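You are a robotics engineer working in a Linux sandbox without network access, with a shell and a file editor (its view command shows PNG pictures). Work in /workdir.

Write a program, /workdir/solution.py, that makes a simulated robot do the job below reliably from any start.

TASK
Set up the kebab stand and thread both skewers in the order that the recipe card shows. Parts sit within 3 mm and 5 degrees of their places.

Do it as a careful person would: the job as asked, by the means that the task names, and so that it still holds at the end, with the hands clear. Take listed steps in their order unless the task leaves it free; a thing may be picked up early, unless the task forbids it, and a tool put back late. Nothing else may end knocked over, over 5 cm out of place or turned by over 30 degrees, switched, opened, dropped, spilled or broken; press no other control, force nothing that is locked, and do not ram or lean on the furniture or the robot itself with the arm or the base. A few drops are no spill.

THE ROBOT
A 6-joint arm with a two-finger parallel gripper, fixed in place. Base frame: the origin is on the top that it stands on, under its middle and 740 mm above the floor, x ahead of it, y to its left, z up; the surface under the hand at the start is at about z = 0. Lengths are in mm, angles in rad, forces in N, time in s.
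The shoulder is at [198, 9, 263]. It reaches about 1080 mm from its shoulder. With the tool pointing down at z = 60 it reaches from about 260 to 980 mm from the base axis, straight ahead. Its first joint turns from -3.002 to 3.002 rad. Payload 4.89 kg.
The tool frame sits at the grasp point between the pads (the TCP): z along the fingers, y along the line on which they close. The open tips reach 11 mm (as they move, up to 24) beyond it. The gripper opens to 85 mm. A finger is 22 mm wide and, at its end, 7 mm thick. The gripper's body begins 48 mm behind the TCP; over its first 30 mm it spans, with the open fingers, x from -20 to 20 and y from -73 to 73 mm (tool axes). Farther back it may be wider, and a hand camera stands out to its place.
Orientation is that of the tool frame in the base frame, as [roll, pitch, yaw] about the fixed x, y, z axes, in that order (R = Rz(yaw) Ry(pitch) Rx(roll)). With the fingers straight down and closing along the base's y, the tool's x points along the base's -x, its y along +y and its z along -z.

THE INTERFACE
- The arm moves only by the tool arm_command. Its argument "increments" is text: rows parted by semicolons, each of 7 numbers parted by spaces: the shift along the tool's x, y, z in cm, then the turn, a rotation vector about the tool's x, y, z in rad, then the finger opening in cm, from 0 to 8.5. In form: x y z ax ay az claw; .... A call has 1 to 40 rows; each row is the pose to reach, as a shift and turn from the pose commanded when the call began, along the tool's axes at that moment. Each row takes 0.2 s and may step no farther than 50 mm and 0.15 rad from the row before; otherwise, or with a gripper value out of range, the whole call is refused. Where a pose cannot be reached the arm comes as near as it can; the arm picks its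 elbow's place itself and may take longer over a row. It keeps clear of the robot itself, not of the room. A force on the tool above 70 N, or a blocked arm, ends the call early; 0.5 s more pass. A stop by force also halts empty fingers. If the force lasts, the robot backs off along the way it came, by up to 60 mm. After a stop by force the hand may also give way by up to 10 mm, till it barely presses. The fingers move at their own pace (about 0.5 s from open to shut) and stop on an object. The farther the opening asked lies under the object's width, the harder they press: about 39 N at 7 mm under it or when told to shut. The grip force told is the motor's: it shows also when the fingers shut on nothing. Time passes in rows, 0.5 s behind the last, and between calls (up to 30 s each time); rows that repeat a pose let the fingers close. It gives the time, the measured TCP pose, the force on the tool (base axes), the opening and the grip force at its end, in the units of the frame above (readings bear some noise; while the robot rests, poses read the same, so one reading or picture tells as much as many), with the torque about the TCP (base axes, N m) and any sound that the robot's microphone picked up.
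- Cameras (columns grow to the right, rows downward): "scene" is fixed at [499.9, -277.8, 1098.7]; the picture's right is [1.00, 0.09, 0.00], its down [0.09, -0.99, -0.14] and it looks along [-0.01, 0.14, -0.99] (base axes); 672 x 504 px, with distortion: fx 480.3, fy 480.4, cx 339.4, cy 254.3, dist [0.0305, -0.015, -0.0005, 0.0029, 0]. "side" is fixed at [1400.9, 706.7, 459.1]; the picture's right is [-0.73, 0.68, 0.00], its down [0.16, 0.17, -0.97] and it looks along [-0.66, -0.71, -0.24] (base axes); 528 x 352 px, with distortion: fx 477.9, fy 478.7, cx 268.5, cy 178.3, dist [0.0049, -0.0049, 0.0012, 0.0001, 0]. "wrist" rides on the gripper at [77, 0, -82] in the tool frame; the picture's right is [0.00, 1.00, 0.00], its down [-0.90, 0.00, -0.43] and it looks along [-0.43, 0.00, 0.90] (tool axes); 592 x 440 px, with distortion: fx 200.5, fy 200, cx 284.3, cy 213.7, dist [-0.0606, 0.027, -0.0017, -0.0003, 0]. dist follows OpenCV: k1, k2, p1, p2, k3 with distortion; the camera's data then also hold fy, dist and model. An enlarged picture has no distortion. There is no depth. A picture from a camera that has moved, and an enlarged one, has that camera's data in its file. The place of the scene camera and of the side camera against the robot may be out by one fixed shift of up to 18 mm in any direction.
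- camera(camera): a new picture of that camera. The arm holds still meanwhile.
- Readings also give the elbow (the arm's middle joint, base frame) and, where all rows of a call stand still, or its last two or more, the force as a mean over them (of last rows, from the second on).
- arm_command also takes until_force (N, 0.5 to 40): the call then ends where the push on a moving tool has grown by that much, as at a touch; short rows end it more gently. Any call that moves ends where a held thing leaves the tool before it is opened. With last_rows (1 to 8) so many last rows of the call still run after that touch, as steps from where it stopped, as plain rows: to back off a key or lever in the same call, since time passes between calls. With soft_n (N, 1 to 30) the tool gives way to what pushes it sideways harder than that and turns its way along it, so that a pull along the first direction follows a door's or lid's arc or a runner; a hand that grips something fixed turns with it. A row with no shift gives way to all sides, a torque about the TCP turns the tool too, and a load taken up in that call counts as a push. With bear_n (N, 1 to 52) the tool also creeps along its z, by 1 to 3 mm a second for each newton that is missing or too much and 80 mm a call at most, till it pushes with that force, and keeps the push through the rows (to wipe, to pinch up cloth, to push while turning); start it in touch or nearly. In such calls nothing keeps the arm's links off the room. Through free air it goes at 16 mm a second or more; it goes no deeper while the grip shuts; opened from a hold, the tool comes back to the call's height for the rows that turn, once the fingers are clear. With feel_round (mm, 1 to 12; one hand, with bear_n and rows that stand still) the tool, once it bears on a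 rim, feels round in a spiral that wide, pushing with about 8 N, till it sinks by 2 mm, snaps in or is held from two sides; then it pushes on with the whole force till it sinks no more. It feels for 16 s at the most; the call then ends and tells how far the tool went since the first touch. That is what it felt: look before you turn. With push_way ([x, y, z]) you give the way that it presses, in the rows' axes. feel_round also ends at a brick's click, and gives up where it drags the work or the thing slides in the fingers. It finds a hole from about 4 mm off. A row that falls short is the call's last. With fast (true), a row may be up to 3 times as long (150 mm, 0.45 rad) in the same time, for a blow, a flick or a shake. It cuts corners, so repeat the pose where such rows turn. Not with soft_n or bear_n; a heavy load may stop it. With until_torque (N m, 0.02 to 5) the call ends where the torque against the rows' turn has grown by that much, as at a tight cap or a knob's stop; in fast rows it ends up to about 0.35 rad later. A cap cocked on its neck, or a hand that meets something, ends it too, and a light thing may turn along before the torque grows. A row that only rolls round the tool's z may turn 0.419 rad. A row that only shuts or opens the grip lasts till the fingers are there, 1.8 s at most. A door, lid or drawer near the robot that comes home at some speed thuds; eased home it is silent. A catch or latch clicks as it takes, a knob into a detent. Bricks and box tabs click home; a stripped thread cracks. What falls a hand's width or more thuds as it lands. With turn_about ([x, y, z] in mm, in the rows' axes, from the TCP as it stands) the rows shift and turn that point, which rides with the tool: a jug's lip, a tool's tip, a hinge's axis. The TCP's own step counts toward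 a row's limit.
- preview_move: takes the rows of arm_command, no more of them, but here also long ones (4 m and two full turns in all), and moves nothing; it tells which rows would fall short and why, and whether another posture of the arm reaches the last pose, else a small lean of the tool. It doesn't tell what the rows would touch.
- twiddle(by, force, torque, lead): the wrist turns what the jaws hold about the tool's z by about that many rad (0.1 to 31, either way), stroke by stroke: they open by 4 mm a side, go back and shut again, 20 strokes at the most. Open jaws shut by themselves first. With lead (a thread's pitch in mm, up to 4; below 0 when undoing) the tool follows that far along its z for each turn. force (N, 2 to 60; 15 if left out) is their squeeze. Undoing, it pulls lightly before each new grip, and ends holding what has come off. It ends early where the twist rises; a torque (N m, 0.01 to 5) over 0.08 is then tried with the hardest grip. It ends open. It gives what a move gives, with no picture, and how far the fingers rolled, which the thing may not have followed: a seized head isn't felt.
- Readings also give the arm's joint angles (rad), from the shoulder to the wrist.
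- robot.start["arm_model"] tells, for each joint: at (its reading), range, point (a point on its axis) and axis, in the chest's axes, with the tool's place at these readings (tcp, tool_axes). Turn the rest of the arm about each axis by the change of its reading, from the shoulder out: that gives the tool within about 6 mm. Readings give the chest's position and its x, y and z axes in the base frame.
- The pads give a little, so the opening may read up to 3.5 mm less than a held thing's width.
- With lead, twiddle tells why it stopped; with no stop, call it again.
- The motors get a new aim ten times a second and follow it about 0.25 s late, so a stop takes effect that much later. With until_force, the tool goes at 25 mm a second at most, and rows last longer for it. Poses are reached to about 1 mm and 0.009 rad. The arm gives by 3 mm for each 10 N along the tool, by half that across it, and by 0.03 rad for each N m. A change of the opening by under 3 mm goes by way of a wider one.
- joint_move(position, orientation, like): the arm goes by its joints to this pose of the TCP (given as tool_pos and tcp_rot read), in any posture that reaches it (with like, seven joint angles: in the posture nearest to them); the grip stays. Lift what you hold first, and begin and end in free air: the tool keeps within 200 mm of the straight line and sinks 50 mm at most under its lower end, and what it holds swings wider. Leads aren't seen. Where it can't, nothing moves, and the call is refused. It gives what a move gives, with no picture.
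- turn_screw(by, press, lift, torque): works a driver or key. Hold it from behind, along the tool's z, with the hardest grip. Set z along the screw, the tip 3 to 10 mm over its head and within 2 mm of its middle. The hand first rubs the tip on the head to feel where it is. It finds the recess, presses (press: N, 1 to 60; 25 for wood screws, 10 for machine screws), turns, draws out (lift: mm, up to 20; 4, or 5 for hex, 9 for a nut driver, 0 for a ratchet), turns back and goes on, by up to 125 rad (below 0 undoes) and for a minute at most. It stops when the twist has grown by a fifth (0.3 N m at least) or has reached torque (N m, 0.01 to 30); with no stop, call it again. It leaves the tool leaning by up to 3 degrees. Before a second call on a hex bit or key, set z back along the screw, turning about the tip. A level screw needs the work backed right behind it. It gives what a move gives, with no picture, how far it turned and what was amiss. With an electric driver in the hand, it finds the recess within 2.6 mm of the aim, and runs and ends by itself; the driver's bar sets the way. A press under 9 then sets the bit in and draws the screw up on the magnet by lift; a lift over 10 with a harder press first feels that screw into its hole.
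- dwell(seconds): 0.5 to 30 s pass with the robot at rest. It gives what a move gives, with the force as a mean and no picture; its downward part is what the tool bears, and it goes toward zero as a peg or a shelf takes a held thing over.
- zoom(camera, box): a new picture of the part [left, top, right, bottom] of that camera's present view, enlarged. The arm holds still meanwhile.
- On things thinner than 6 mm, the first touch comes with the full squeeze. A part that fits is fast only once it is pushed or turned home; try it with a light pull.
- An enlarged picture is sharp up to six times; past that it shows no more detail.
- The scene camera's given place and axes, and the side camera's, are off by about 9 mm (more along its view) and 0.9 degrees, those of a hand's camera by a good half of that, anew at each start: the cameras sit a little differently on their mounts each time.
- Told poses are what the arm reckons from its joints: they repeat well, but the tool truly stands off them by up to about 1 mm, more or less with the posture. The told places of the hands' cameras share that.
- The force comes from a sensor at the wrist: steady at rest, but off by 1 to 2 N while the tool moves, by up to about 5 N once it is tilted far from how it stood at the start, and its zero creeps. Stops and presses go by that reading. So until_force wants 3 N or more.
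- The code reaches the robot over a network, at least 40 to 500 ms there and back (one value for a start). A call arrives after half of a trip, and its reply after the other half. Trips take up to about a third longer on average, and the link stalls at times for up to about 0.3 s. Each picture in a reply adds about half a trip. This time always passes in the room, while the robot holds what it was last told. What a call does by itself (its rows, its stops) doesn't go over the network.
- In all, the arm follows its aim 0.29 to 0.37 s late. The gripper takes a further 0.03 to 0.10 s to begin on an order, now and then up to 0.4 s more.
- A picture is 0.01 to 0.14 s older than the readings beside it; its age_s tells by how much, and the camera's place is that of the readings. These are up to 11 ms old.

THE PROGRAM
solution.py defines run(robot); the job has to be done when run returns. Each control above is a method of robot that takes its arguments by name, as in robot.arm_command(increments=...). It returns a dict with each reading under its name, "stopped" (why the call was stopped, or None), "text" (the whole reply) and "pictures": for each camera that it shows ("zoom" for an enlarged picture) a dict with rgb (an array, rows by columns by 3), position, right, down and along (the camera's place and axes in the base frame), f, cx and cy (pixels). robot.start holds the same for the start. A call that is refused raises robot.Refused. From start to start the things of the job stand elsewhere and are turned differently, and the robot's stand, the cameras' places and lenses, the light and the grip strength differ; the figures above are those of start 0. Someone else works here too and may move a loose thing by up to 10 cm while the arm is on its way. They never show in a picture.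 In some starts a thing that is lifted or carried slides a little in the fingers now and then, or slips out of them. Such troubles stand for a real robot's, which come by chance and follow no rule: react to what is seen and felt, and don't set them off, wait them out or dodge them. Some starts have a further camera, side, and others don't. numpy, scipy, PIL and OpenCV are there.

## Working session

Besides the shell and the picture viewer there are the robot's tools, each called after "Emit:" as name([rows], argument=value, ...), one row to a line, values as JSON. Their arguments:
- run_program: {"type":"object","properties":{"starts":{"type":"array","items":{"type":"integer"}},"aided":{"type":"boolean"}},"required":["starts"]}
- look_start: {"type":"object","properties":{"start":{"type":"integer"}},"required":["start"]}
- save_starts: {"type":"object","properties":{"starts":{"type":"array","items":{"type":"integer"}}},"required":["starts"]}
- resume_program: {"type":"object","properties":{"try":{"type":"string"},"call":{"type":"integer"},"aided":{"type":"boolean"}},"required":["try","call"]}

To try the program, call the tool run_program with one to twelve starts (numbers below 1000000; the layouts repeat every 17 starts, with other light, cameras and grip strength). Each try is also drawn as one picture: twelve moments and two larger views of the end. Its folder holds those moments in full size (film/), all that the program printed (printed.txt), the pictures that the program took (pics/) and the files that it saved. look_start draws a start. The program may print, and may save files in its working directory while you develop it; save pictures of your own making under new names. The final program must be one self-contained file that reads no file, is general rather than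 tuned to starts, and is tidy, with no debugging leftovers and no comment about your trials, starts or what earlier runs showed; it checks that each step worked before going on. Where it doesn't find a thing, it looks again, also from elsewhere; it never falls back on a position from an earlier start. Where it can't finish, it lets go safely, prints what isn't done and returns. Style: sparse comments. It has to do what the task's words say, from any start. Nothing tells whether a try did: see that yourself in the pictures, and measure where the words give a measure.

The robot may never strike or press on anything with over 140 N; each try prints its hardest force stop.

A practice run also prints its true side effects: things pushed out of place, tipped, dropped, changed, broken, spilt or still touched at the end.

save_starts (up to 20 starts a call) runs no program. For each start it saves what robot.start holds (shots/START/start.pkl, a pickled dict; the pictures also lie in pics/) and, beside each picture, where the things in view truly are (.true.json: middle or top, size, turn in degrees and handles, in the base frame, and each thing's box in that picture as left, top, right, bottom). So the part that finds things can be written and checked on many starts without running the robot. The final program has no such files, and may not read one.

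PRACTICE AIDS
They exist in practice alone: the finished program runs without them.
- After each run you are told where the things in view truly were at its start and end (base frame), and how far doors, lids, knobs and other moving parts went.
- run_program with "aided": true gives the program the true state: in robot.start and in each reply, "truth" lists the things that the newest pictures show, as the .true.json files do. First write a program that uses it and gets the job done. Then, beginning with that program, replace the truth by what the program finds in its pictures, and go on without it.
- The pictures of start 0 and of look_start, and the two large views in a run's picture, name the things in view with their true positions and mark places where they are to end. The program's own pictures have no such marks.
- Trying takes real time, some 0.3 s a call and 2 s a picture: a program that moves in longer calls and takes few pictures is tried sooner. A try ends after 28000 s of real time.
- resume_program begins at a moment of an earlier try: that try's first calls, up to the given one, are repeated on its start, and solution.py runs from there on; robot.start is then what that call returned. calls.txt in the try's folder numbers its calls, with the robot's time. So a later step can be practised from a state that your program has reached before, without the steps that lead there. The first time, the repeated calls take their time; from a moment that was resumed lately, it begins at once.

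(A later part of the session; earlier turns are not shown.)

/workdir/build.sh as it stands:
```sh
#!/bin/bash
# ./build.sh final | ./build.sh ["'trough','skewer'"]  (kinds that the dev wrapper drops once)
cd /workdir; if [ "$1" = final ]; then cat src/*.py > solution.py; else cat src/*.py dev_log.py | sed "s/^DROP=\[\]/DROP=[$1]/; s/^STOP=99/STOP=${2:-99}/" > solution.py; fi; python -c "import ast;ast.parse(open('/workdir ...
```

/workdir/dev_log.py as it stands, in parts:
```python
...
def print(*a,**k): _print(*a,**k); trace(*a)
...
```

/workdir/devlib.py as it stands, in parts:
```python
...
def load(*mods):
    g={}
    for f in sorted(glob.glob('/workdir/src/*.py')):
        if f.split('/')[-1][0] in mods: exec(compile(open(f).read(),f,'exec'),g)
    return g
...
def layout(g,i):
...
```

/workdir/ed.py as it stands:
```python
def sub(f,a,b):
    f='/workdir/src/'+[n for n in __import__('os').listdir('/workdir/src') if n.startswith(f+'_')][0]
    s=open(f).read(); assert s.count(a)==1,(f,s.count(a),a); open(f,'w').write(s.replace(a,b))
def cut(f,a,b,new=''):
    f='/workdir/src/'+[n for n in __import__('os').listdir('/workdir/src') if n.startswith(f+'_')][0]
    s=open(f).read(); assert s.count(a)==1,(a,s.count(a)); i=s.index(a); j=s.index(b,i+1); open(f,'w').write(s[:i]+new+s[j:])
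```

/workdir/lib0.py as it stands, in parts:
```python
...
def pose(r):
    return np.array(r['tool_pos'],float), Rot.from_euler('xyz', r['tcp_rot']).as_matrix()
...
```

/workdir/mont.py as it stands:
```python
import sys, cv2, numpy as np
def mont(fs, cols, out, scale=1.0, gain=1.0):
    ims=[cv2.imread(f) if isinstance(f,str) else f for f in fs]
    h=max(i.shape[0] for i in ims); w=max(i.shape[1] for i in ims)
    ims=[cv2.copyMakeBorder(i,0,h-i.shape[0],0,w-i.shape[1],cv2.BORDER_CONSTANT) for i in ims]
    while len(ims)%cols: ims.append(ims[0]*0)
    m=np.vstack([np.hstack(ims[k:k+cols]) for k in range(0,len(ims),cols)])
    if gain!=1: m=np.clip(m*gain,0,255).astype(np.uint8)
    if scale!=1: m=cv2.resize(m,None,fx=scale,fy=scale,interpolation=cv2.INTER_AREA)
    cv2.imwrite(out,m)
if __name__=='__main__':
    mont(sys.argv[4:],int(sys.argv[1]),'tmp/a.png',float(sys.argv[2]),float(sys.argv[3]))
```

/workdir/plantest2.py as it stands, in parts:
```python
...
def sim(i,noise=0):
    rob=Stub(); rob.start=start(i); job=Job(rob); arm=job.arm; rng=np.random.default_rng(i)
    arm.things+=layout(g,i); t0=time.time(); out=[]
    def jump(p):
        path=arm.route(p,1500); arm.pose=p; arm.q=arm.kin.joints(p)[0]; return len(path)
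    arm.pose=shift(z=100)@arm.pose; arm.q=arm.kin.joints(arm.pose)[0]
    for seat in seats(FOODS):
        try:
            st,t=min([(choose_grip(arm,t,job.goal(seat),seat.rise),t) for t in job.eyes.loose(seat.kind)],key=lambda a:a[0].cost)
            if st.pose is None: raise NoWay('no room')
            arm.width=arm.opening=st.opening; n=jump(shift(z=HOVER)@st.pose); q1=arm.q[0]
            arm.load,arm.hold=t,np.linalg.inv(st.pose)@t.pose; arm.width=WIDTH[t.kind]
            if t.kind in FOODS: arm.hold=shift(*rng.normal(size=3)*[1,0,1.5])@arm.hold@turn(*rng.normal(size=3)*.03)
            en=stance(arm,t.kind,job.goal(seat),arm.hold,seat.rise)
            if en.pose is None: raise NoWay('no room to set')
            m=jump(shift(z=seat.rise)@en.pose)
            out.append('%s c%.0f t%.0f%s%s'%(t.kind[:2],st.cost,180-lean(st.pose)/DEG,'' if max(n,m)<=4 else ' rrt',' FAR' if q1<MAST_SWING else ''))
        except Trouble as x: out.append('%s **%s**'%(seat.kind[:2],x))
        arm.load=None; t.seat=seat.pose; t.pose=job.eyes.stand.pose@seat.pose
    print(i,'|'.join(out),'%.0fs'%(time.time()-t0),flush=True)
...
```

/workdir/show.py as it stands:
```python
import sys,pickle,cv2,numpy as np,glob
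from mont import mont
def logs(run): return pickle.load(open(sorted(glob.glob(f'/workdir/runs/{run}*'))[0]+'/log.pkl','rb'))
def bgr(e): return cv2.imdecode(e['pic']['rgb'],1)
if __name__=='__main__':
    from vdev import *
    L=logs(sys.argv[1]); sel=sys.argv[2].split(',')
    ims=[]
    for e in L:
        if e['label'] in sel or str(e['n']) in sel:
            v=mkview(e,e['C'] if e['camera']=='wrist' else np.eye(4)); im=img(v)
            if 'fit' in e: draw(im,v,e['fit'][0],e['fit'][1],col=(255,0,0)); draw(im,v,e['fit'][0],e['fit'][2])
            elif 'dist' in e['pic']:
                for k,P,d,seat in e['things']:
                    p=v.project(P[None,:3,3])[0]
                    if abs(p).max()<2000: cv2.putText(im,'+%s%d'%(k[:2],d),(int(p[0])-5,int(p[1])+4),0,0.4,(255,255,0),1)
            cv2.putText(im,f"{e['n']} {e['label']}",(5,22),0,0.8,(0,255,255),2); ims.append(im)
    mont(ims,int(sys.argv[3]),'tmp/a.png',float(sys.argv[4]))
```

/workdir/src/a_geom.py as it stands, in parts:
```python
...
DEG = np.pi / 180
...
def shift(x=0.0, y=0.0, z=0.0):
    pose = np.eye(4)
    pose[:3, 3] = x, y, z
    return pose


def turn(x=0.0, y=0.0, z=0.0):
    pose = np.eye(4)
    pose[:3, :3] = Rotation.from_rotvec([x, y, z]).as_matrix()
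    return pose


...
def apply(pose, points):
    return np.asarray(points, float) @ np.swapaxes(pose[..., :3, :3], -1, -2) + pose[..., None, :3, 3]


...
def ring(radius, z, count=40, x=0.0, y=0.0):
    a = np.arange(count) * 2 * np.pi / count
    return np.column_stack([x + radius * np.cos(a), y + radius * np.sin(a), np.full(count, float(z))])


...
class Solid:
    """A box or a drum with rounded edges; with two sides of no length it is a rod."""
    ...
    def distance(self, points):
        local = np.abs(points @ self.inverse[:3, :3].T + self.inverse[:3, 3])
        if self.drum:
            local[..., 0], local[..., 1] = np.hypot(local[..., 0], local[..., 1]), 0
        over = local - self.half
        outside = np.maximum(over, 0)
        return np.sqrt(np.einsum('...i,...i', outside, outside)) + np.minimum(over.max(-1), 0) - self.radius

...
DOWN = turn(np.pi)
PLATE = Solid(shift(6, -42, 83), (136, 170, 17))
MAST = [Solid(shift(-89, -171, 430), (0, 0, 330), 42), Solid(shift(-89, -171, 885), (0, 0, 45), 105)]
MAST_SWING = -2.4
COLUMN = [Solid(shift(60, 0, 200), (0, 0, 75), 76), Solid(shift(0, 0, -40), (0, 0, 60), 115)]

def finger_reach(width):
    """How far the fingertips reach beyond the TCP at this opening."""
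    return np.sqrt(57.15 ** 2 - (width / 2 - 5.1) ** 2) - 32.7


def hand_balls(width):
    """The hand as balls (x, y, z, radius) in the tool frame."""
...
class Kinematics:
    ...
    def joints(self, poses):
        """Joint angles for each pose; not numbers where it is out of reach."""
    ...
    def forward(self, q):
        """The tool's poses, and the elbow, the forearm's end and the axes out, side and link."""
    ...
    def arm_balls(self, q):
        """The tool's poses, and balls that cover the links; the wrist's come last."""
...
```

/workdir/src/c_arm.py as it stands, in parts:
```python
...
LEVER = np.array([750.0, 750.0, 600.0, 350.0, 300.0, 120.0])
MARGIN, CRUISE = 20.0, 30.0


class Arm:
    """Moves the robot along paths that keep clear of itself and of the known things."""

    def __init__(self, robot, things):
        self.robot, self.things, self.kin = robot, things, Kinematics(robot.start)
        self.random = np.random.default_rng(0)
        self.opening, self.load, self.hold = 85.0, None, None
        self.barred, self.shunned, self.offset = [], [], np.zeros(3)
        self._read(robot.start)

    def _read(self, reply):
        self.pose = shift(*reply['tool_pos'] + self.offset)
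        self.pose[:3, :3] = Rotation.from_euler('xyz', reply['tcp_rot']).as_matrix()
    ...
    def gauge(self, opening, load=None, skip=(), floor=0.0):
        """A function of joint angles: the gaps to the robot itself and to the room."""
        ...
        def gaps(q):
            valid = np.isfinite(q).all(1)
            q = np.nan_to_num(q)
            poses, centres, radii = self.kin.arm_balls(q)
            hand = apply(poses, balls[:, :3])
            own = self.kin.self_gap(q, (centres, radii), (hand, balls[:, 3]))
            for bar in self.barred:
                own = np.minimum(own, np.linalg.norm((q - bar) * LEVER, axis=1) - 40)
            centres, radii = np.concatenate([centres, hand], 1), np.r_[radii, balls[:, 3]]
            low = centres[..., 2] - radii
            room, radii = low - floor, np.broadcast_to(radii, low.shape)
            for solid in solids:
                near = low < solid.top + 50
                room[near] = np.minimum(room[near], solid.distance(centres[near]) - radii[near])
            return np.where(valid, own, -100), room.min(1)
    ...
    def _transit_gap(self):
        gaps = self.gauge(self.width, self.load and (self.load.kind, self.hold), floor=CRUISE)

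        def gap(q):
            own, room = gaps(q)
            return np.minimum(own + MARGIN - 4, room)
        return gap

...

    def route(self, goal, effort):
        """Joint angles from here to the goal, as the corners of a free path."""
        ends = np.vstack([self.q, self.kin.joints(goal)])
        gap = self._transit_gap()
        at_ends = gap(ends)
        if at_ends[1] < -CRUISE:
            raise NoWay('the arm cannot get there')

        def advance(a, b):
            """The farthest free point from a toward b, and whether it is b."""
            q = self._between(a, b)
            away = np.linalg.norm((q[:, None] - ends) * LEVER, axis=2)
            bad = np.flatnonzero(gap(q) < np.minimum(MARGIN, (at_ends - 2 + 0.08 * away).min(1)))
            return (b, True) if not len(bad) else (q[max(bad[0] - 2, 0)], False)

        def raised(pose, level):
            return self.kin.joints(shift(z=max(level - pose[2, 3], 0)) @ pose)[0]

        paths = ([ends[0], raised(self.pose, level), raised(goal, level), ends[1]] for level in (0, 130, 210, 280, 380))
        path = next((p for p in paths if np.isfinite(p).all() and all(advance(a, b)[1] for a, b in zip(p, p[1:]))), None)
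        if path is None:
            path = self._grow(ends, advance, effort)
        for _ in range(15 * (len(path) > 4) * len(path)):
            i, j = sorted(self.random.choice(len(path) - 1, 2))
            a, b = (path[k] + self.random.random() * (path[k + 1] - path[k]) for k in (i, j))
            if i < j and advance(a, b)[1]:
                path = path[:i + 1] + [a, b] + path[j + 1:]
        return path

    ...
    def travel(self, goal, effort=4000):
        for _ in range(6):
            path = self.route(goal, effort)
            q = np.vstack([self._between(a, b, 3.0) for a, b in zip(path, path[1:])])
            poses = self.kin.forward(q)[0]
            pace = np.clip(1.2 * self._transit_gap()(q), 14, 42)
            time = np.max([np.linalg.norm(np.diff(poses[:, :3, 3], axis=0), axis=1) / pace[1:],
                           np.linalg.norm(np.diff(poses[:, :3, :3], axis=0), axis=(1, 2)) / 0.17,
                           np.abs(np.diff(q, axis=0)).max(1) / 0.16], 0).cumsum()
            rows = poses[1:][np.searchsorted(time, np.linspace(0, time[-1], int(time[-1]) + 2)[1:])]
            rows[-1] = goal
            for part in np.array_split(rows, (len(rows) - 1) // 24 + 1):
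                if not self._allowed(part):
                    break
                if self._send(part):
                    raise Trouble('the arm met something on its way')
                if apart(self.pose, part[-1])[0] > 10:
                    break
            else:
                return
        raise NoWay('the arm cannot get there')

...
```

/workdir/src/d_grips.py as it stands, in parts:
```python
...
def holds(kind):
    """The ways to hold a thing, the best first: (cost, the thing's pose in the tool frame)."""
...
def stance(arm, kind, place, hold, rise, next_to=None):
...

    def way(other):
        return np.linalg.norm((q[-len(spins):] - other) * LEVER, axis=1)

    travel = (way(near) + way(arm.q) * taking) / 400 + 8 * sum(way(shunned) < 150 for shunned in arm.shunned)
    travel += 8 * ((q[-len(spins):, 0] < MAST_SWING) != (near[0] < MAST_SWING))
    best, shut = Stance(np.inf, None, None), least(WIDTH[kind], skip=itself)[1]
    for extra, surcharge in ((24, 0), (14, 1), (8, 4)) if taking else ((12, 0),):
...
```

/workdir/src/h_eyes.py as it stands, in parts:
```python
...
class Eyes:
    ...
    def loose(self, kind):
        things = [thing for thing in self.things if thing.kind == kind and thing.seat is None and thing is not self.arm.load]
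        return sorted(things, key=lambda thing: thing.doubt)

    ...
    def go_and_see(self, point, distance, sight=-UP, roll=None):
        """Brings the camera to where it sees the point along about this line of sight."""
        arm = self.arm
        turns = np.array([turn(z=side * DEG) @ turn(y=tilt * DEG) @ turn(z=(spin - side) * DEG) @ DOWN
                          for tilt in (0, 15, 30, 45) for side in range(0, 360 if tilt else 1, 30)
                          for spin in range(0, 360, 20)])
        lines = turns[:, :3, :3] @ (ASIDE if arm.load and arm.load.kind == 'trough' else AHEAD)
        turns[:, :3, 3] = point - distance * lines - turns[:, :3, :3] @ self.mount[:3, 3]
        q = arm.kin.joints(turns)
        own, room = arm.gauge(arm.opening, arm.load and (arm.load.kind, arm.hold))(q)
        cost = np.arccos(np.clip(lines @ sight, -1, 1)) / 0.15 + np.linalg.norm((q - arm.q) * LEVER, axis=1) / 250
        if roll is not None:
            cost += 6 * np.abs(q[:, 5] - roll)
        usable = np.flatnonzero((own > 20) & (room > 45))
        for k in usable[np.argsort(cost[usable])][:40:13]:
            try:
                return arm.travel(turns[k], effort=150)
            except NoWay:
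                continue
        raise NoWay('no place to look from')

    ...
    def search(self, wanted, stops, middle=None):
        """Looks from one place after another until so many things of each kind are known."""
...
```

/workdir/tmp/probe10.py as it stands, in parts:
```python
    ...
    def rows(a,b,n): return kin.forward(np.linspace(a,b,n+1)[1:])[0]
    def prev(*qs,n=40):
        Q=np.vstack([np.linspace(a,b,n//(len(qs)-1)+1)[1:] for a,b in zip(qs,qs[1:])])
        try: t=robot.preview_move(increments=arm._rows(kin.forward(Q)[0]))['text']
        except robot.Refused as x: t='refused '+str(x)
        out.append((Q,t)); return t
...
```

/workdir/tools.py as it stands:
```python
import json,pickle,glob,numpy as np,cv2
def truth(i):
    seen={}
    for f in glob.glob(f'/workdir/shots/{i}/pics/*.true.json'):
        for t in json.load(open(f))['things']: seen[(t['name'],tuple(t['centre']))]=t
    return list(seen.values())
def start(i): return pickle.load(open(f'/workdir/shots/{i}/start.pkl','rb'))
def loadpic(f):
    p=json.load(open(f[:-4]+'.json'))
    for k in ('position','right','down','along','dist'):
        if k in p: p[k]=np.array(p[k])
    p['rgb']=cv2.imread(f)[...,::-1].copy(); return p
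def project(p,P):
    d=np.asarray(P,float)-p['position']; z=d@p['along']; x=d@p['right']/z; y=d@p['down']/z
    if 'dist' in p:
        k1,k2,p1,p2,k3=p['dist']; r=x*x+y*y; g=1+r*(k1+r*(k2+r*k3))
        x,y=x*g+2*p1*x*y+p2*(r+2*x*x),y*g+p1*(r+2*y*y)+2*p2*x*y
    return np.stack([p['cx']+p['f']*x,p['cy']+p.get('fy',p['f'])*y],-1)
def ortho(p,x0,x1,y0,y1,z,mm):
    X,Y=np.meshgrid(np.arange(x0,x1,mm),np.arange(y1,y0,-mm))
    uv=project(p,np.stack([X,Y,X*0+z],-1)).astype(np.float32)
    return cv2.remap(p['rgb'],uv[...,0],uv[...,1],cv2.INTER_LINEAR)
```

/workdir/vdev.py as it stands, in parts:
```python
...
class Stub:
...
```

```bash
cd /workdir; ./build.sh final; ls runs/035_start10/pics/*.png; python - <<'E'
import cv2,numpy as np,glob
fs=sorted(glob.glob('/workdir/runs/035_start10/pics/*.png'))[3:]
ims=[cv2.resize((255*(cv2.imread(f)/255)**.7).astype(np.uint8),(560,420)) for f in fs]
cv2.imwrite('/workdir/tmp/a.png',np.vstack([np.hstack(ims[:2]),np.hstack(ims[2:4])]))
E
cat > tmp/t42.py <<'E'
import sys,re,collections; sys.path.insert(0,'/workdir')
from vdev import *
from tools import start
rob=Stub(); rob.start=start(10); arm=Arm(rob,[]); kin=arm.kin
out=pickle.load(open('runs/035_start10/prev.pkl','rb'))
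def split(out):
    free=[];bnd=[];why=collections.Counter()
    for qs,t in out:
        if t.startswith('refused'): why['refused']+=1; continue
        m=re.search(r'\(row (\d+): ([^;]*);',t)
        if not m: free+=list(qs); continue
        n=int(m.group(1))-1; why[m.group(2)]+=1; free+=list(qs[:max(n-2,0)])
        if 'meet' in m.group(2): bnd.append(qs[n])
    print(why,len(free),len(bnd)); return np.array(free),np.array(bnd)
def balls(q):
    P,c,r=kin.arm_balls(q); hb=hand_balls(85); return np.concatenate([c,apply(P,hb[:,:3])],1),np.r_[r,hb[:,3]]
if __name__=='__main__':
    for name,part in (('top',out[:210]),('far',out[210:])):
        F,B=split(part); gF,gB=arm.gauge(85)(F)[0],arm.gauge(85)(B)[0]
        print(name,'free pct',np.percentile(gF[gF>-99],[0,1,5]),'bnd pct',np.percentile(gB[gB>-99],[0,5,25,50,75,95,100]))
        if name=='far':
            for q in B[::6]:
                c,r=balls(q[None]); d=np.array([s.distance(c[0])-r for s in MAST+[PLATE]]); k=np.unravel_index(d.argmin(),d.shape); print(q,k[0],k[1],'%.0f %.0f'%(d.min(),arm.gauge(85)(q[None])[0][0]),c[0,k[1]].round())
E
python tmp/t42.py
```

```text
1620 solution.py
runs/035_start10/pics/000_scene.png
runs/035_start10/pics/000_side.png
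runs/035_start10/pics/000_wrist.png
runs/035_start10/pics/007_wrist.png
runs/035_start10/pics/240_wrist.png
runs/035_start10/pics/241_scene.png
runs/035_start10/pics/243_wrist.png
Counter({"the arm would meet the robot's body": 97, 'joint 1 at its end (1 is at the shoulder)': 8, 'joint 1, 3 at its end (1 is at the shoulder)': 2, 'joint 3 at its end (1 is at the shoulder)': 1}) 7094 97
top free pct [-98.64 -91.18 -77.15] bnd pct [-98.95 -92.98 -78.08 -60.76 -43.67 -35.63 -16.57]
Counter({"the arm would meet the robot's body": 86}) 5391 86
far free pct [-91.47 -75.15 -43.96] bnd pct [-92.36 -73.87 -40.39 -29.9  -20.94 -16.84 -14.  ]
[-2.91  0.24  2.46  2.44  1.06 -2.86] 0 21 -29 -29 [-148. -187.  328.]
[-2.72  0.28  2.29  2.01  1.51 -2.4 ] 0 7 -21 -21 [  -6. -144.  671.]
[-2.79  0.3   2.28  1.82  1.38 -2.22] 0 7 -35 -35 [ -21. -142.  669.]
[-2.82  0.27  2.26  1.8   1.46 -2.14] 0 7 -27 -27 [ -16. -136.  672.]
[-2.87  0.1   2.27  1.75  1.52 -1.93] 0 30 -18 -18 [-111. -181.  169.]
[-2.81  0.28  2.43  2.38  1.54 -1.62] 0 7 -28 -28 [ -17. -137.  672.]
[-2.72  0.21  2.42  1.78  1.23 -1.81] 0 72 -36 -36 [-108. -195.  137.]
[-2.9   0.1   2.42  2.06  1.16 -2.86] 0 21 -26 -26 [-150. -189.  380.]
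[-2.69  0.27  2.27  1.83  1.51 -2.45] 0 32 -19 -19 [ -98. -192.  106.]
[-2.9   0.17  2.27  1.73  1.41 -2.35] 0 30 -20 -20 [-106. -185.  146.]
[-2.89  0.08  2.24  1.56  1.34 -2.77] 0 33 -16 -16 [-101. -198.  187.]
[-2.74  0.15  2.42  1.55  1.02 -2.58] 0 21 -21 -21 [-131. -226.  374.]
[-2.75  0.39  2.31  2.42  1.41 -1.86] 0 7 -68 -68 [ -51. -159.  656.]
[-2.83  0.45  2.26  1.54  1.1  -1.54] 0 7 -92 -92 [ -83. -157.  646.]
[-2.71  0.31  2.1   1.78  1.24 -2.43] 0 7 -31 -31 [ -15. -150.  668.]
```

View /workdir/tmp/a.png

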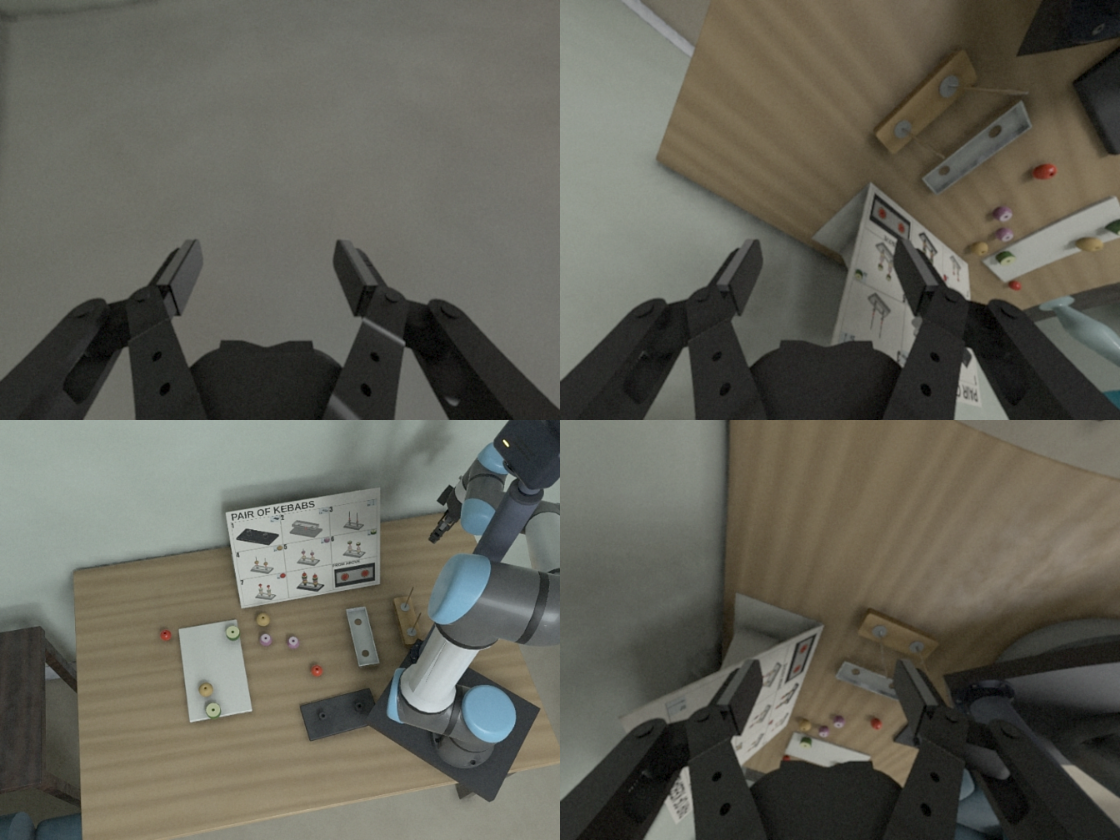

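```bash
cd /workdir; cat > tmp/t43.py <<'E'
import sys; sys.path.insert(0,'/workdir/tmp')
from t42 import *
F,B=split(out[:210]); cF,r=balls(F[::2]); cB,_=balls(B)
from scipy.optimize import differential_evolution as de
def gap(c,x,top): return np.minimum((Solid(shift(*x[:3]),(x[3],x[3],x[4]),x[5],True).distance(c)-r).min(1),(Solid(shift(-89,-171,430),(0,0,330),28).distance(c)-r).min(1))
near=gap(cF,[-89,-171,850,0,50,60],0)<60; cF=cF[near]; print(len(cF))
def loss(x): return np.mean(np.minimum(np.abs(gap(cB,x,0)),30))+6*np.mean(np.minimum(np.maximum(-gap(cF,x,0),0),30))
res=de(loss,[(-130,-50),(-210,-130),(760,920),(0,40),(0,80),(20,100)],maxiter=25,popsize=8,seed=0); x=res.x; print(x,res.fun)
print('bnd',np.percentile(gap(cB,x,0),[0,5,25,50,75,95,100]),'free',np.percentile(gap(cF,x,0),[0,1,5,25]))
# which balls, where
S=Solid(shift(*x[:3]),(x[3],x[3],x[4]),x[5],True); d=S.distance(cB)-r; k=d.argmin(1)
for i in range(0,len(cB),5): print(k[i],r[k[i]],(cB[i,k[i]]-[-89,-171,0]).round(),round(d[i,k[i]]))
E
python tmp/t43.py
```

```text
Counter({"the arm would meet the robot's body": 97, 'joint 1 at its end (1 is at the shoulder)': 8, 'joint 1, 3 at its end (1 is at the shoulder)': 2, 'joint 3 at its end (1 is at the shoulder)': 1}) 7094 97
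840
[ -50.   -180.65  840.19   36.9    38.2    20.  ] 9.249499778923647
bnd [-27.71 -13.42  -4.3    0.19  10.    21.72  27.13] free [-23.97  -2.69   5.93  27.85]
15 44.0 [125.  37. 917.] 9
15 44.0 [130.  39. 915.] 12
16 44.0 [128.  51. 915.] 15
16 44.0 [116.  70. 923.] 22
48 0.0 [ 69. -10. 874.] -25
15 44.0 [124.  56. 919.] 17
14 44.0 [106.  56. 901.] -3
15 44.0 [ 57.  64. 921.] -6
14 44.0 [108.  59. 898.] 0
72 25.0 [ 39. -56. 902.] -20
15 44.0 [ 61.  73. 907.] -7
14 44.0 [ 78.  76. 893.] -5
15 44.0 [ 98.  65. 924.] 10
15 44.0 [ 54.  69. 916.] -7
63 17.0 [-32. -41. 906.] 12
15 44.0 [ 41.  88. 891.] -2
21 48.0 [110.  25. 931.] -1
21 48.0 [ 72.  -6. 952.] 6
16 44.0 [ 10.  79. 908.] 0
15 44.0 [ 21.  91. 889.] 2
```

```bash
cd /workdir; cat > tmp/t44.py <<'E'
import sys; sys.path.insert(0,'/workdir')
from tools import *
from vdev import ring
ims=[]
pts=np.vstack([ring(r,z,40,-58,-176) for r,z in((45,762),(73,790),(73,880),(45,908))])
for f in sorted(glob.glob('shots/*/pics/000_s*.png')):
    p=loadpic(f); c=np.array([-70,-171,835.]); 
    if (c-p['position'])@p['along']<200: continue
    u=project(p,c); h,w=p['rgb'].shape[:2]
    if not(15<u[0]<w-15 and 15<u[1]<h-15): continue
    s=110*p['f']/((c-p['position'])@p['along'])*1.5; M=np.array([[130/s,0,130-u[0]*130/s],[0,130/s,130-u[1]*130/s]])
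    im=cv2.warpAffine((255*(p['rgb'][...,::-1]/255)**.6).astype(np.uint8),M,(260,260))
    for q in project(p,pts): cv2.circle(im,tuple(int(v) for v in M@np.r_[q,1]),1,(0,255,0),-1)
    cv2.putText(im,f.split('/')[1]+f[-9:-4],(3,15),0,.5,(0,255,255)); ims.append(im)
print(len(ims)); ims=(ims+[ims[0]*0]*10)[:10]; cv2.imwrite('tmp/a.png',np.vstack([np.hstack(ims[:5]),np.hstack(ims[5:])]))
E
python tmp/t44.py
```

```text
5
```

View /workdir/tmp/a.png

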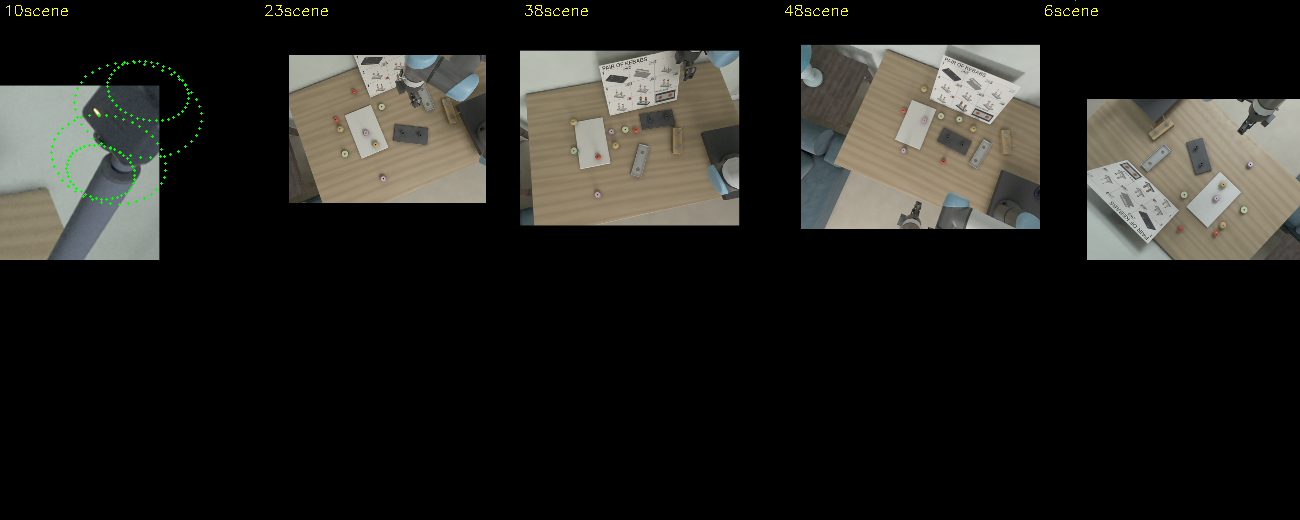

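```bash
cd /workdir; python - <<'E'
from ed import *
sub('a',"""MAST = [Solid(shift(-89, -171, 430), (0, 0, 330), 42), Solid(shift(-89, -171, 885), (0, 0, 45), 105)]
MAST_SWING = -2.4
""","""MAST = [Solid(shift(-89, -171, 430), (0, 0, 330), 36), Solid(shift(-58, -176, 835), (45, 45, 45), 28, True)]
""")
sub('c',"""MARGIN, CRUISE = 20.0, 30.0
""","""MARGIN, CRUISE = 20.0, 30.0

# The wrist gets behind the mast only over its head.
OVER_MAST = np.array([(-1.5, -0.25, 1.3, 1.3, 1.57, 0), (-1.6, -0.25, 0.5, 1.6, 1.57, 0), (-2.85, -0.25, 0.5, 1.6, 1.57, 0),
                      (-2.85, 0.05, 0.33, 1.6, 1.57, 0), (-2.85, 0.08, 1.3, 1.8, 1.57, 0), (-2.85, 0.08, 1.8, 1.9, 1.5, -1)])


def behind_mast(q):
    return q[..., 0] < -2.4


def way(q, other):
    \"\"\"About how far the arm has to go between these joint angles.\"\"\"
    return np.linalg.norm((q - other) * LEVER, axis=-1) + 3200 * (behind_mast(q) != behind_mast(other))
""")
sub('c',"""    def route(self, goal, effort):
        \"\"\"Joint angles from here to the goal, as the corners of a free path.\"\"\"
        ends = np.vstack([self.q, self.kin.joints(goal)])
        gap = self._transit_gap()
""","""    def route(self, start, goal, effort):
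        \"\"\"The corners of a free path between two sets of joint angles.\"\"\"
        if behind_mast(start) != behind_mast(goal):
            over = list(OVER_MAST[::-1] if behind_mast(start) else OVER_MAST)
            return self.route(start, over[0], effort) + over[1:-1] + self.route(over[-1], goal, effort)
        ends, gap = np.array([start, goal]), self._transit_gap()
""")
sub('c',"""        def raised(pose, level):
            return self.kin.joints(shift(z=max(level - pose[2, 3], 0)) @ pose)[0]

        paths = ([ends[0], raised(self.pose, level), raised(goal, level), ends[1]] for level in (0, 130, 210, 280, 380))
""","""        def raised(level):
            return self.kin.joints([shift(z=max(level - pose[2, 3], 0)) @ pose for pose in self.kin.forward(ends)[0]])

        paths = ([start, *raised(level), goal] for level in (0, 130, 210, 280, 380))
""")
sub('c',"path = self.route(goal, effort)","path = self.route(self.q, self.kin.joints(goal)[0], effort)")
sub('c',"own = np.minimum(own, np.linalg.norm((q - bar) * LEVER, axis=1) - 40)","own = np.minimum(own, way(q, bar) - 40)")
sub('d',"""    def way(other):
        return np.linalg.norm((q[-len(spins):] - other) * LEVER, axis=1)

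    travel = (way(near) + way(arm.q) * taking) / 400 + 8 * sum(way(shunned) < 150 for shunned in arm.shunned)
    travel += 8 * ((q[-len(spins):, 0] < MAST_SWING) != (near[0] < MAST_SWING))
""","""    top = q[-len(spins):]
    travel = (way(top, near) + way(top, arm.q) * taking) / 400 + 8 * sum(way(top, shunned) < 150 for shunned in arm.shunned)
""")
sub('h',"np.linalg.norm((q - arm.q) * LEVER, axis=1) / 250","way(q, arm.q) / 250")
E
grep -n "way\b" src/*.py | grep -v "NoWay\|'.*way.*'\|\"\"\"" | cut -c1-150
sed -i 's/path=arm.route(p,1500)/path=arm.route(arm.q,arm.kin.joints(p)[0],1500)/; s/q1<MAST_SWING/q1<-2.4/' plantest2.py
cat > tmp/t45.py <<'E'
import sys; sys.path.insert(0,'/workdir')
from vdev import *
from tools import start
from devlib import layout
rob=Stub(); rob.start=start(10); job=Job(rob); arm=job.arm; arm.things+=layout(g,10)
q=np.vstack([np.linspace(a,b,8) for a,b in zip(OVER_MAST,OVER_MAST[1:])])
for load in (None,('skewer',holds('skewer')[0][1]),('skewer',[h for c,h in holds('skewer')][12]),('trough',holds('trough')[0][1])):
    own,room=arm.gauge(85 if not load else 5,load)(q); print(own.round().astype(int).tolist(),room.min())
print(arm.kin.forward(OVER_MAST)[0][:,:3,3])
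t=job.eyes.loose('trough')[0]; rows=[]
for name,W,op,hs in (('side',58,72,[(shift(x,0,4+11*np.sin(abs(tl)*DEG))@DOWN@turn(y=tl*DEG),x,tl) for x in range(-75,76,15) for tl in range(-72,73,6)]),
                  ('end',3,18,[(shift(0,88.5,0)@shift(x,0,7+11*np.sin(abs(tl)*DEG))@DOWN@turn(y=tl*DEG),x,tl) for x in (-10,0,10) for tl in range(-72,73,6)])):
    for H,x,tl in hs:
        for spin in ((0,180) if name=='side' else (90,270)):
          for fl in (0,1):
            P=t.pose@turn(z=spin*DEG)@H@turn(z=np.pi*fl)@shift(z=-finger_reach(W))
            q=arm.kin.joints(np.array([shift(z=z)@P for z in (0,35,70)])); own,room=[v.min() for v in arm.gauge(op,skip=[t])(q)]
            if own>-15 and room>0: rows.append((name,-own,'%s x %d tilt %d spin %d/%d own %.0f room %.0f q %s'%(name,x,tl,spin,fl,own,room,q[0])))
for name in ('side','end'):
    for r in sorted(r for r in rows if r[0]==name)[:10]: print(r[2])
E
python tmp/t45.py; python tmp/t36.py; python plantest2.py 10
```

```text
src/c_arm.py:17:def way(q, other):
src/c_arm.py:61:                own = np.minimum(own, way(q, bar) - 40)
src/c_arm.py:96:            away = np.linalg.norm((q[:, None] - ends) * LEVER, axis=2)
src/c_arm.py:97:            bad = np.flatnonzero(gap(q) < np.minimum(MARGIN, (at_ends - 2 + 0.08 * away).min(1)))
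src/c_arm.py:199:        self._send([self.pose] * 4, bear_n=8, feel_round=mm, push_way=list(-self.pose[2, :3]))
src/d_grips.py:27:    return sorted(ways, key=lambda way: way[0])
src/d_grips.py:46:    travel = (way(top, near) + way(top, arm.q) * taking) / 400 + 8 * sum(way(top, shunned) < 150 for shunned in arm.shunned)
src/e_view.py:22:    def __init__(self, picture, correction, in_the_way):
src/e_view.py:39:        self.in_the_way = in_the_way
src/e_view.py:48:        for solid in [*self.in_the_way, *solids]:
src/f_fit.py:54:        way = np.r_[0, np.linalg.norm(sides, axis=1).cumsum()]
src/f_fit.py:55:        stops = (np.arange(count) + 0.5) * way[-1] / count
src/f_fit.py:56:        points.append(np.column_stack([np.interp(stops, way, values) for values in cloud[loop].T]))
src/f_fit.py:57:        normals.append(unit(sides[np.searchsorted(way, stops) - 1][:, ::-1] * [1, -1]))
src/h_eyes.py:49:    def _view(self, reply, name, in_the_way):
src/h_eyes.py:50:        view = View(reply['pictures'][name], self.correction, in_the_way)
src/h_eyes.py:80:        cost = np.arccos(np.clip(lines @ sight, -1, 1)) / 0.15 + way(q, arm.q) / 250
src/h_eyes.py:112:        view.in_the_way += [solid for thing in taken if thing.kind != 'trough' or thing.seat is None for solid in thing.solids()]
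[4, -5, 8, 32, 60, 86, 102, -100, -100, -100, -100, -100, -100, -100, -100, -100, -100, -100, 95, 78, 63, 49, 37, 27, 27, 14, 11, 11, 11, 15, 26, 34, 34, 34, 34, 34, 34, 34, 34, 34] 76.69809805918806
[4, -5, 8, 32, 60, 86, 102, -100, -100, -100, -100, -100, -100, -100, -100, -100, -100, -100, 95, 78, 63, 49, 37, 27, 27, 14, 11, 11, 11, 15, 26, 34, 34, 34, 34, 34, 34, 34, 34, 34] 60.61099152155214
[4, -5, 8, 32, 60, 86, 102, -100, -100, -100, -100, -100, -100, -100, -100, -100, -100, -100, 95, 78, 63, 49, 37, 27, 27, 14, 11, 11, 11, 15, 26, 34, 34, 34, 34, 34, 34, 34, 34, 34] 80.9641630638273
[4, -5, 8, 32, 60, 86, 102, -100, -100, -100, -100, -100, -100, -100, -100, -100, -100, -100, 95, 78, 63, 49, 37, 27, 27, 14, 11, 11, 11, 15, 26, 34, 34, 34, 34, 34, 34, 34, 34, 34] 24.202669718260722
[[ 221.56 -381.29  660.33]
 [ 186.84 -253.77 1099.44]
 [-140.73 -200.46 1099.44]
 [-311.65 -251.76 1062.52]
 [-484.62 -303.67  581.02]
 [-387.17 -292.1   328.21]]
end x 0 tilt -54 spin 270/1 own 17 room 4 q [-1.72  0.61  2.23  2.13  2.25 -0.63]
end x 10 tilt -48 spin 270/1 own 13 room 7 q [-1.73  0.56  2.27  2.23  2.2  -0.71]
end x -10 tilt -54 spin 270/1 own 13 room 7 q [-1.73  0.6   2.26  2.16  2.27 -0.65]
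end x 0 tilt -48 spin 270/1 own 10 room 7 q [-1.75  0.56  2.29  2.26  2.21 -0.73]
end x -10 tilt -48 spin 270/1 own 7 room 7 q [-1.77  0.55  2.32  2.29  2.22 -0.75]
end x 10 tilt -42 spin 270/1 own 6 room 7 q [-1.77  0.51  2.33  2.36  2.14 -0.8 ]
end x 0 tilt -42 spin 270/1 own 2 room 7 q [-1.79  0.51  2.36  2.39  2.15 -0.82]
end x -10 tilt 60 spin 90/0 own 1 room 7 q [-1.87  0.81  1.82  1.92  2.42 -0.72]
end x -10 tilt -42 spin 270/1 own -2 room 7 q [-1.81  0.5   2.38  2.42  2.16 -0.84]
end x 10 tilt -36 spin 270/0 own -3 room 5 q [-1.81  0.47  2.39  2.48  2.08  2.25]
[('stand', array([ 147., -284.,    0.]), 140), ('trough', array([ -82., -353.,    0.]), 43), ('skewer', array([-164., -242.,   26.]), 0), ('skewer', array([-223., -296.,   26.]), 0), ('holder', array([-194., -269.,    0.]), -138), ('card', array([-102., -566.,    0.]), 136), ('board', array([ 255., -662.,    0.]), 47)]
[-164.  -242.    26.5]
   far cost 3.4 lean 36 own 9 room 14 n 3 q [-2.9   0.18  2.25  1.83  1.38 -2.87] there [np.float64(2.3), np.float64(2.8)]
   far cost 2.6 lean 24 own 4 room 23 n 3 q [-2.8   0.12  2.31  2.02  1.5  -2.99] there [np.float64(2.5), np.float64(3.1)]
   far cost 1.6 lean 24 own 1 room 13 n 1 q [-2.69  0.17  2.3   2.06  1.63  3.  ] there [np.float64(2.5), np.float64(3.1)]
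   far cost 2.6 lean 24 own 1 room 23 n 1 q [-2.69  0.13  2.28  1.99  1.63  3.  ] there [np.float64(2.5), np.float64(3.1)]
[-223.  -296.    26.5]
   far cost 2.6 lean 24 own 19 room 41 n 8 q [-2.88  0.16  2.29  2.17  1.25 -2.31] there [np.float64(2.5), np.float64(3.1)]
   far cost 2.6 lean 24 own 14 room 37 n 6 q [-2.9   0.17  2.31  2.23  1.24 -2.25] there [np.float64(2.5), np.float64(3.1)]
   far cost 1.8 lean 12 own 13 room 49 n 10 q [-2.74  0.17  2.28  2.27  1.46 -2.58] there [np.float64(2.8), np.float64(3.5)]
   far cost 0.8 lean 12 own 12 room 44 n 9 q [-2.74  0.2   2.29  2.31  1.46 -2.58] there [np.float64(2.8), np.float64(3.5)]
10 tr **no room**|sk c28 t10 rrt FAR|sk c27 t24 rrt FAR|po c7 t0 rrt|po c7 t30|sh c5 t15|sh c6 t30|zu c4 t0|zu c8 t15|to c4 t15|to c8 t15 84s
```

```bash
cd /workdir; sed -n 34,46p runs/031_start30/calls.txt | cut -c1-220; grep -h "stop" runs/032*/trace.txt | grep " 5[78]\.[0-9] " | head -5
cat > tmp/t46.py <<'E'
import sys; sys.path.insert(0,'/workdir')
from vdev import *
from tools import start
rob=Stub(); rob.start=start(10); arm=Arm(rob,[]); rng=np.random.default_rng(0)
G=[arm.gauge(85),arm.gauge(5,('skewer',holds('skewer')[0][1])),arm.gauge(5,('skewer',[h for c,h in holds('skewer')][12]))]
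def score(X,show=False):
    q=np.vstack([np.linspace(a,b,9) for a,b in zip(X,X[1:])]); own=np.min([g_(q)[0] for g_ in G],0)
    P,(e,end,out,side,link)=arm.kin.forward(q); ahead=((end+100*link-arm.kin.shoulder)*out).sum(1); tip=apply(P,[[0,0,120]])[:,0]
    rad=np.hypot(tip[:,0]-60,tip[:,1]).max()
    if show: print(own.round().astype(int).tolist(),'ahead',ahead.min().round(),'rad',rad.round(),'z',P[:,2,3].max().round(),tip[:,2].min().round())
    return np.minimum(own,32).min()+0.3*np.minimum(own,32).mean()+0.15*min(ahead.min(),130)-0.04*rad+60*min(q[:,2].min(),0.42)-0.01*P[:,2,3].max()
X=np.array([(-1.3,-0.15,0.5,1.4,1.57,0),(-2.85,-0.15,0.5,1.4,1.57,0),(-2.85,0.08,0.33,1.4,1.57,0),(-2.85,0.1,0.9,1.2,1.57,0),(-2.85,0.08,1.7,1.8,1.57,0)],float)
best=score(X); score(X,True)
for it in range(2500):
    Y=X.copy(); i=rng.integers(len(X)); Y[i,:4]+=rng.normal(size=4)*[.02,.03,.06,.15]*(rng.random(4)<.5); Y[:,0]=np.maximum(Y[:,0],-2.87); Y[0,1:]=Y[1,1:]; Y[0,0]=-1.3; Y[-1,2]=1.7
    s=score(Y)
    if s>best: X,best=Y,s
print(X); score(X,True)
E
python tmp/t46.py
```

```text
34 83.2 s arm_command
35 83.7 s zoom
36 88.2 s arm_command
37 90.0 s arm_command
38 91.9 s dwell
39 93.8 s dwell
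40 95.5 s arm_command
41 97.4 s arm_command
42 99.1 s arm_command
43 99.6 s camera
44 101.1 s zoom
45 101.9 s zoom
46 104.0 s arm_command
   #40 stop: stopped in row 7: the force on the tool changed by as much as was aske 58.0 30.5 [-0.3, -0.4, 0.0]
   #38 stop: stopped in row 7: the force on the tool changed by as much as was aske 57.9 32.3 [-0.3, 0.4, 0.1]
   #62 stop: stopped in row 7: the force on the tool changed by as much as was aske 57.9 18.7 [0.4, -0.3, 0.9]
   #52 stop: stopped in row 7: the force on the tool changed by as much as was aske 58.0 36.5 [-0.1, -0.2, -0.5]
   #38 stop: stopped in row 7: the force on the tool changed by as much as was aske 58.0 21.8 [0.8, -1.1, -0.2]
[91, 88, 84, 81, 79, 77, 62, 59, 59, 59, 60, 60, 51, 43, 36, 29, 24, 19, 19, 14, 12, 11, 11, 11, 11, 11, 13, 13, 18, 24, 33, 35, 35, 35, 34, 34] ahead 121.0 rad 593.0 z 1018.0 246.0
[[-1.3  -0.1   0.55  1.31  1.57  0.  ]
 [-2.85 -0.1   0.55  1.31  1.57  0.  ]
 [-2.87 -0.02  0.42  1.12  1.57  0.  ]
 [-2.87  0.08  1.28  0.74  1.57  0.  ]
 [-2.87  0.1   1.7   1.54  1.57  0.  ]]
[69, 58, 49, 40, 35, 34, 32, 26, 33, 33, 33, 33, 33, 32, 32, 32, 32, 31, 31, 23, 15, 14, 14, 14, 19, 29, 35, 35, 37, 37, 36, 36, 35, 35, 34, 34] ahead 192.0 rad 485.0 z 956.0 221.0
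```

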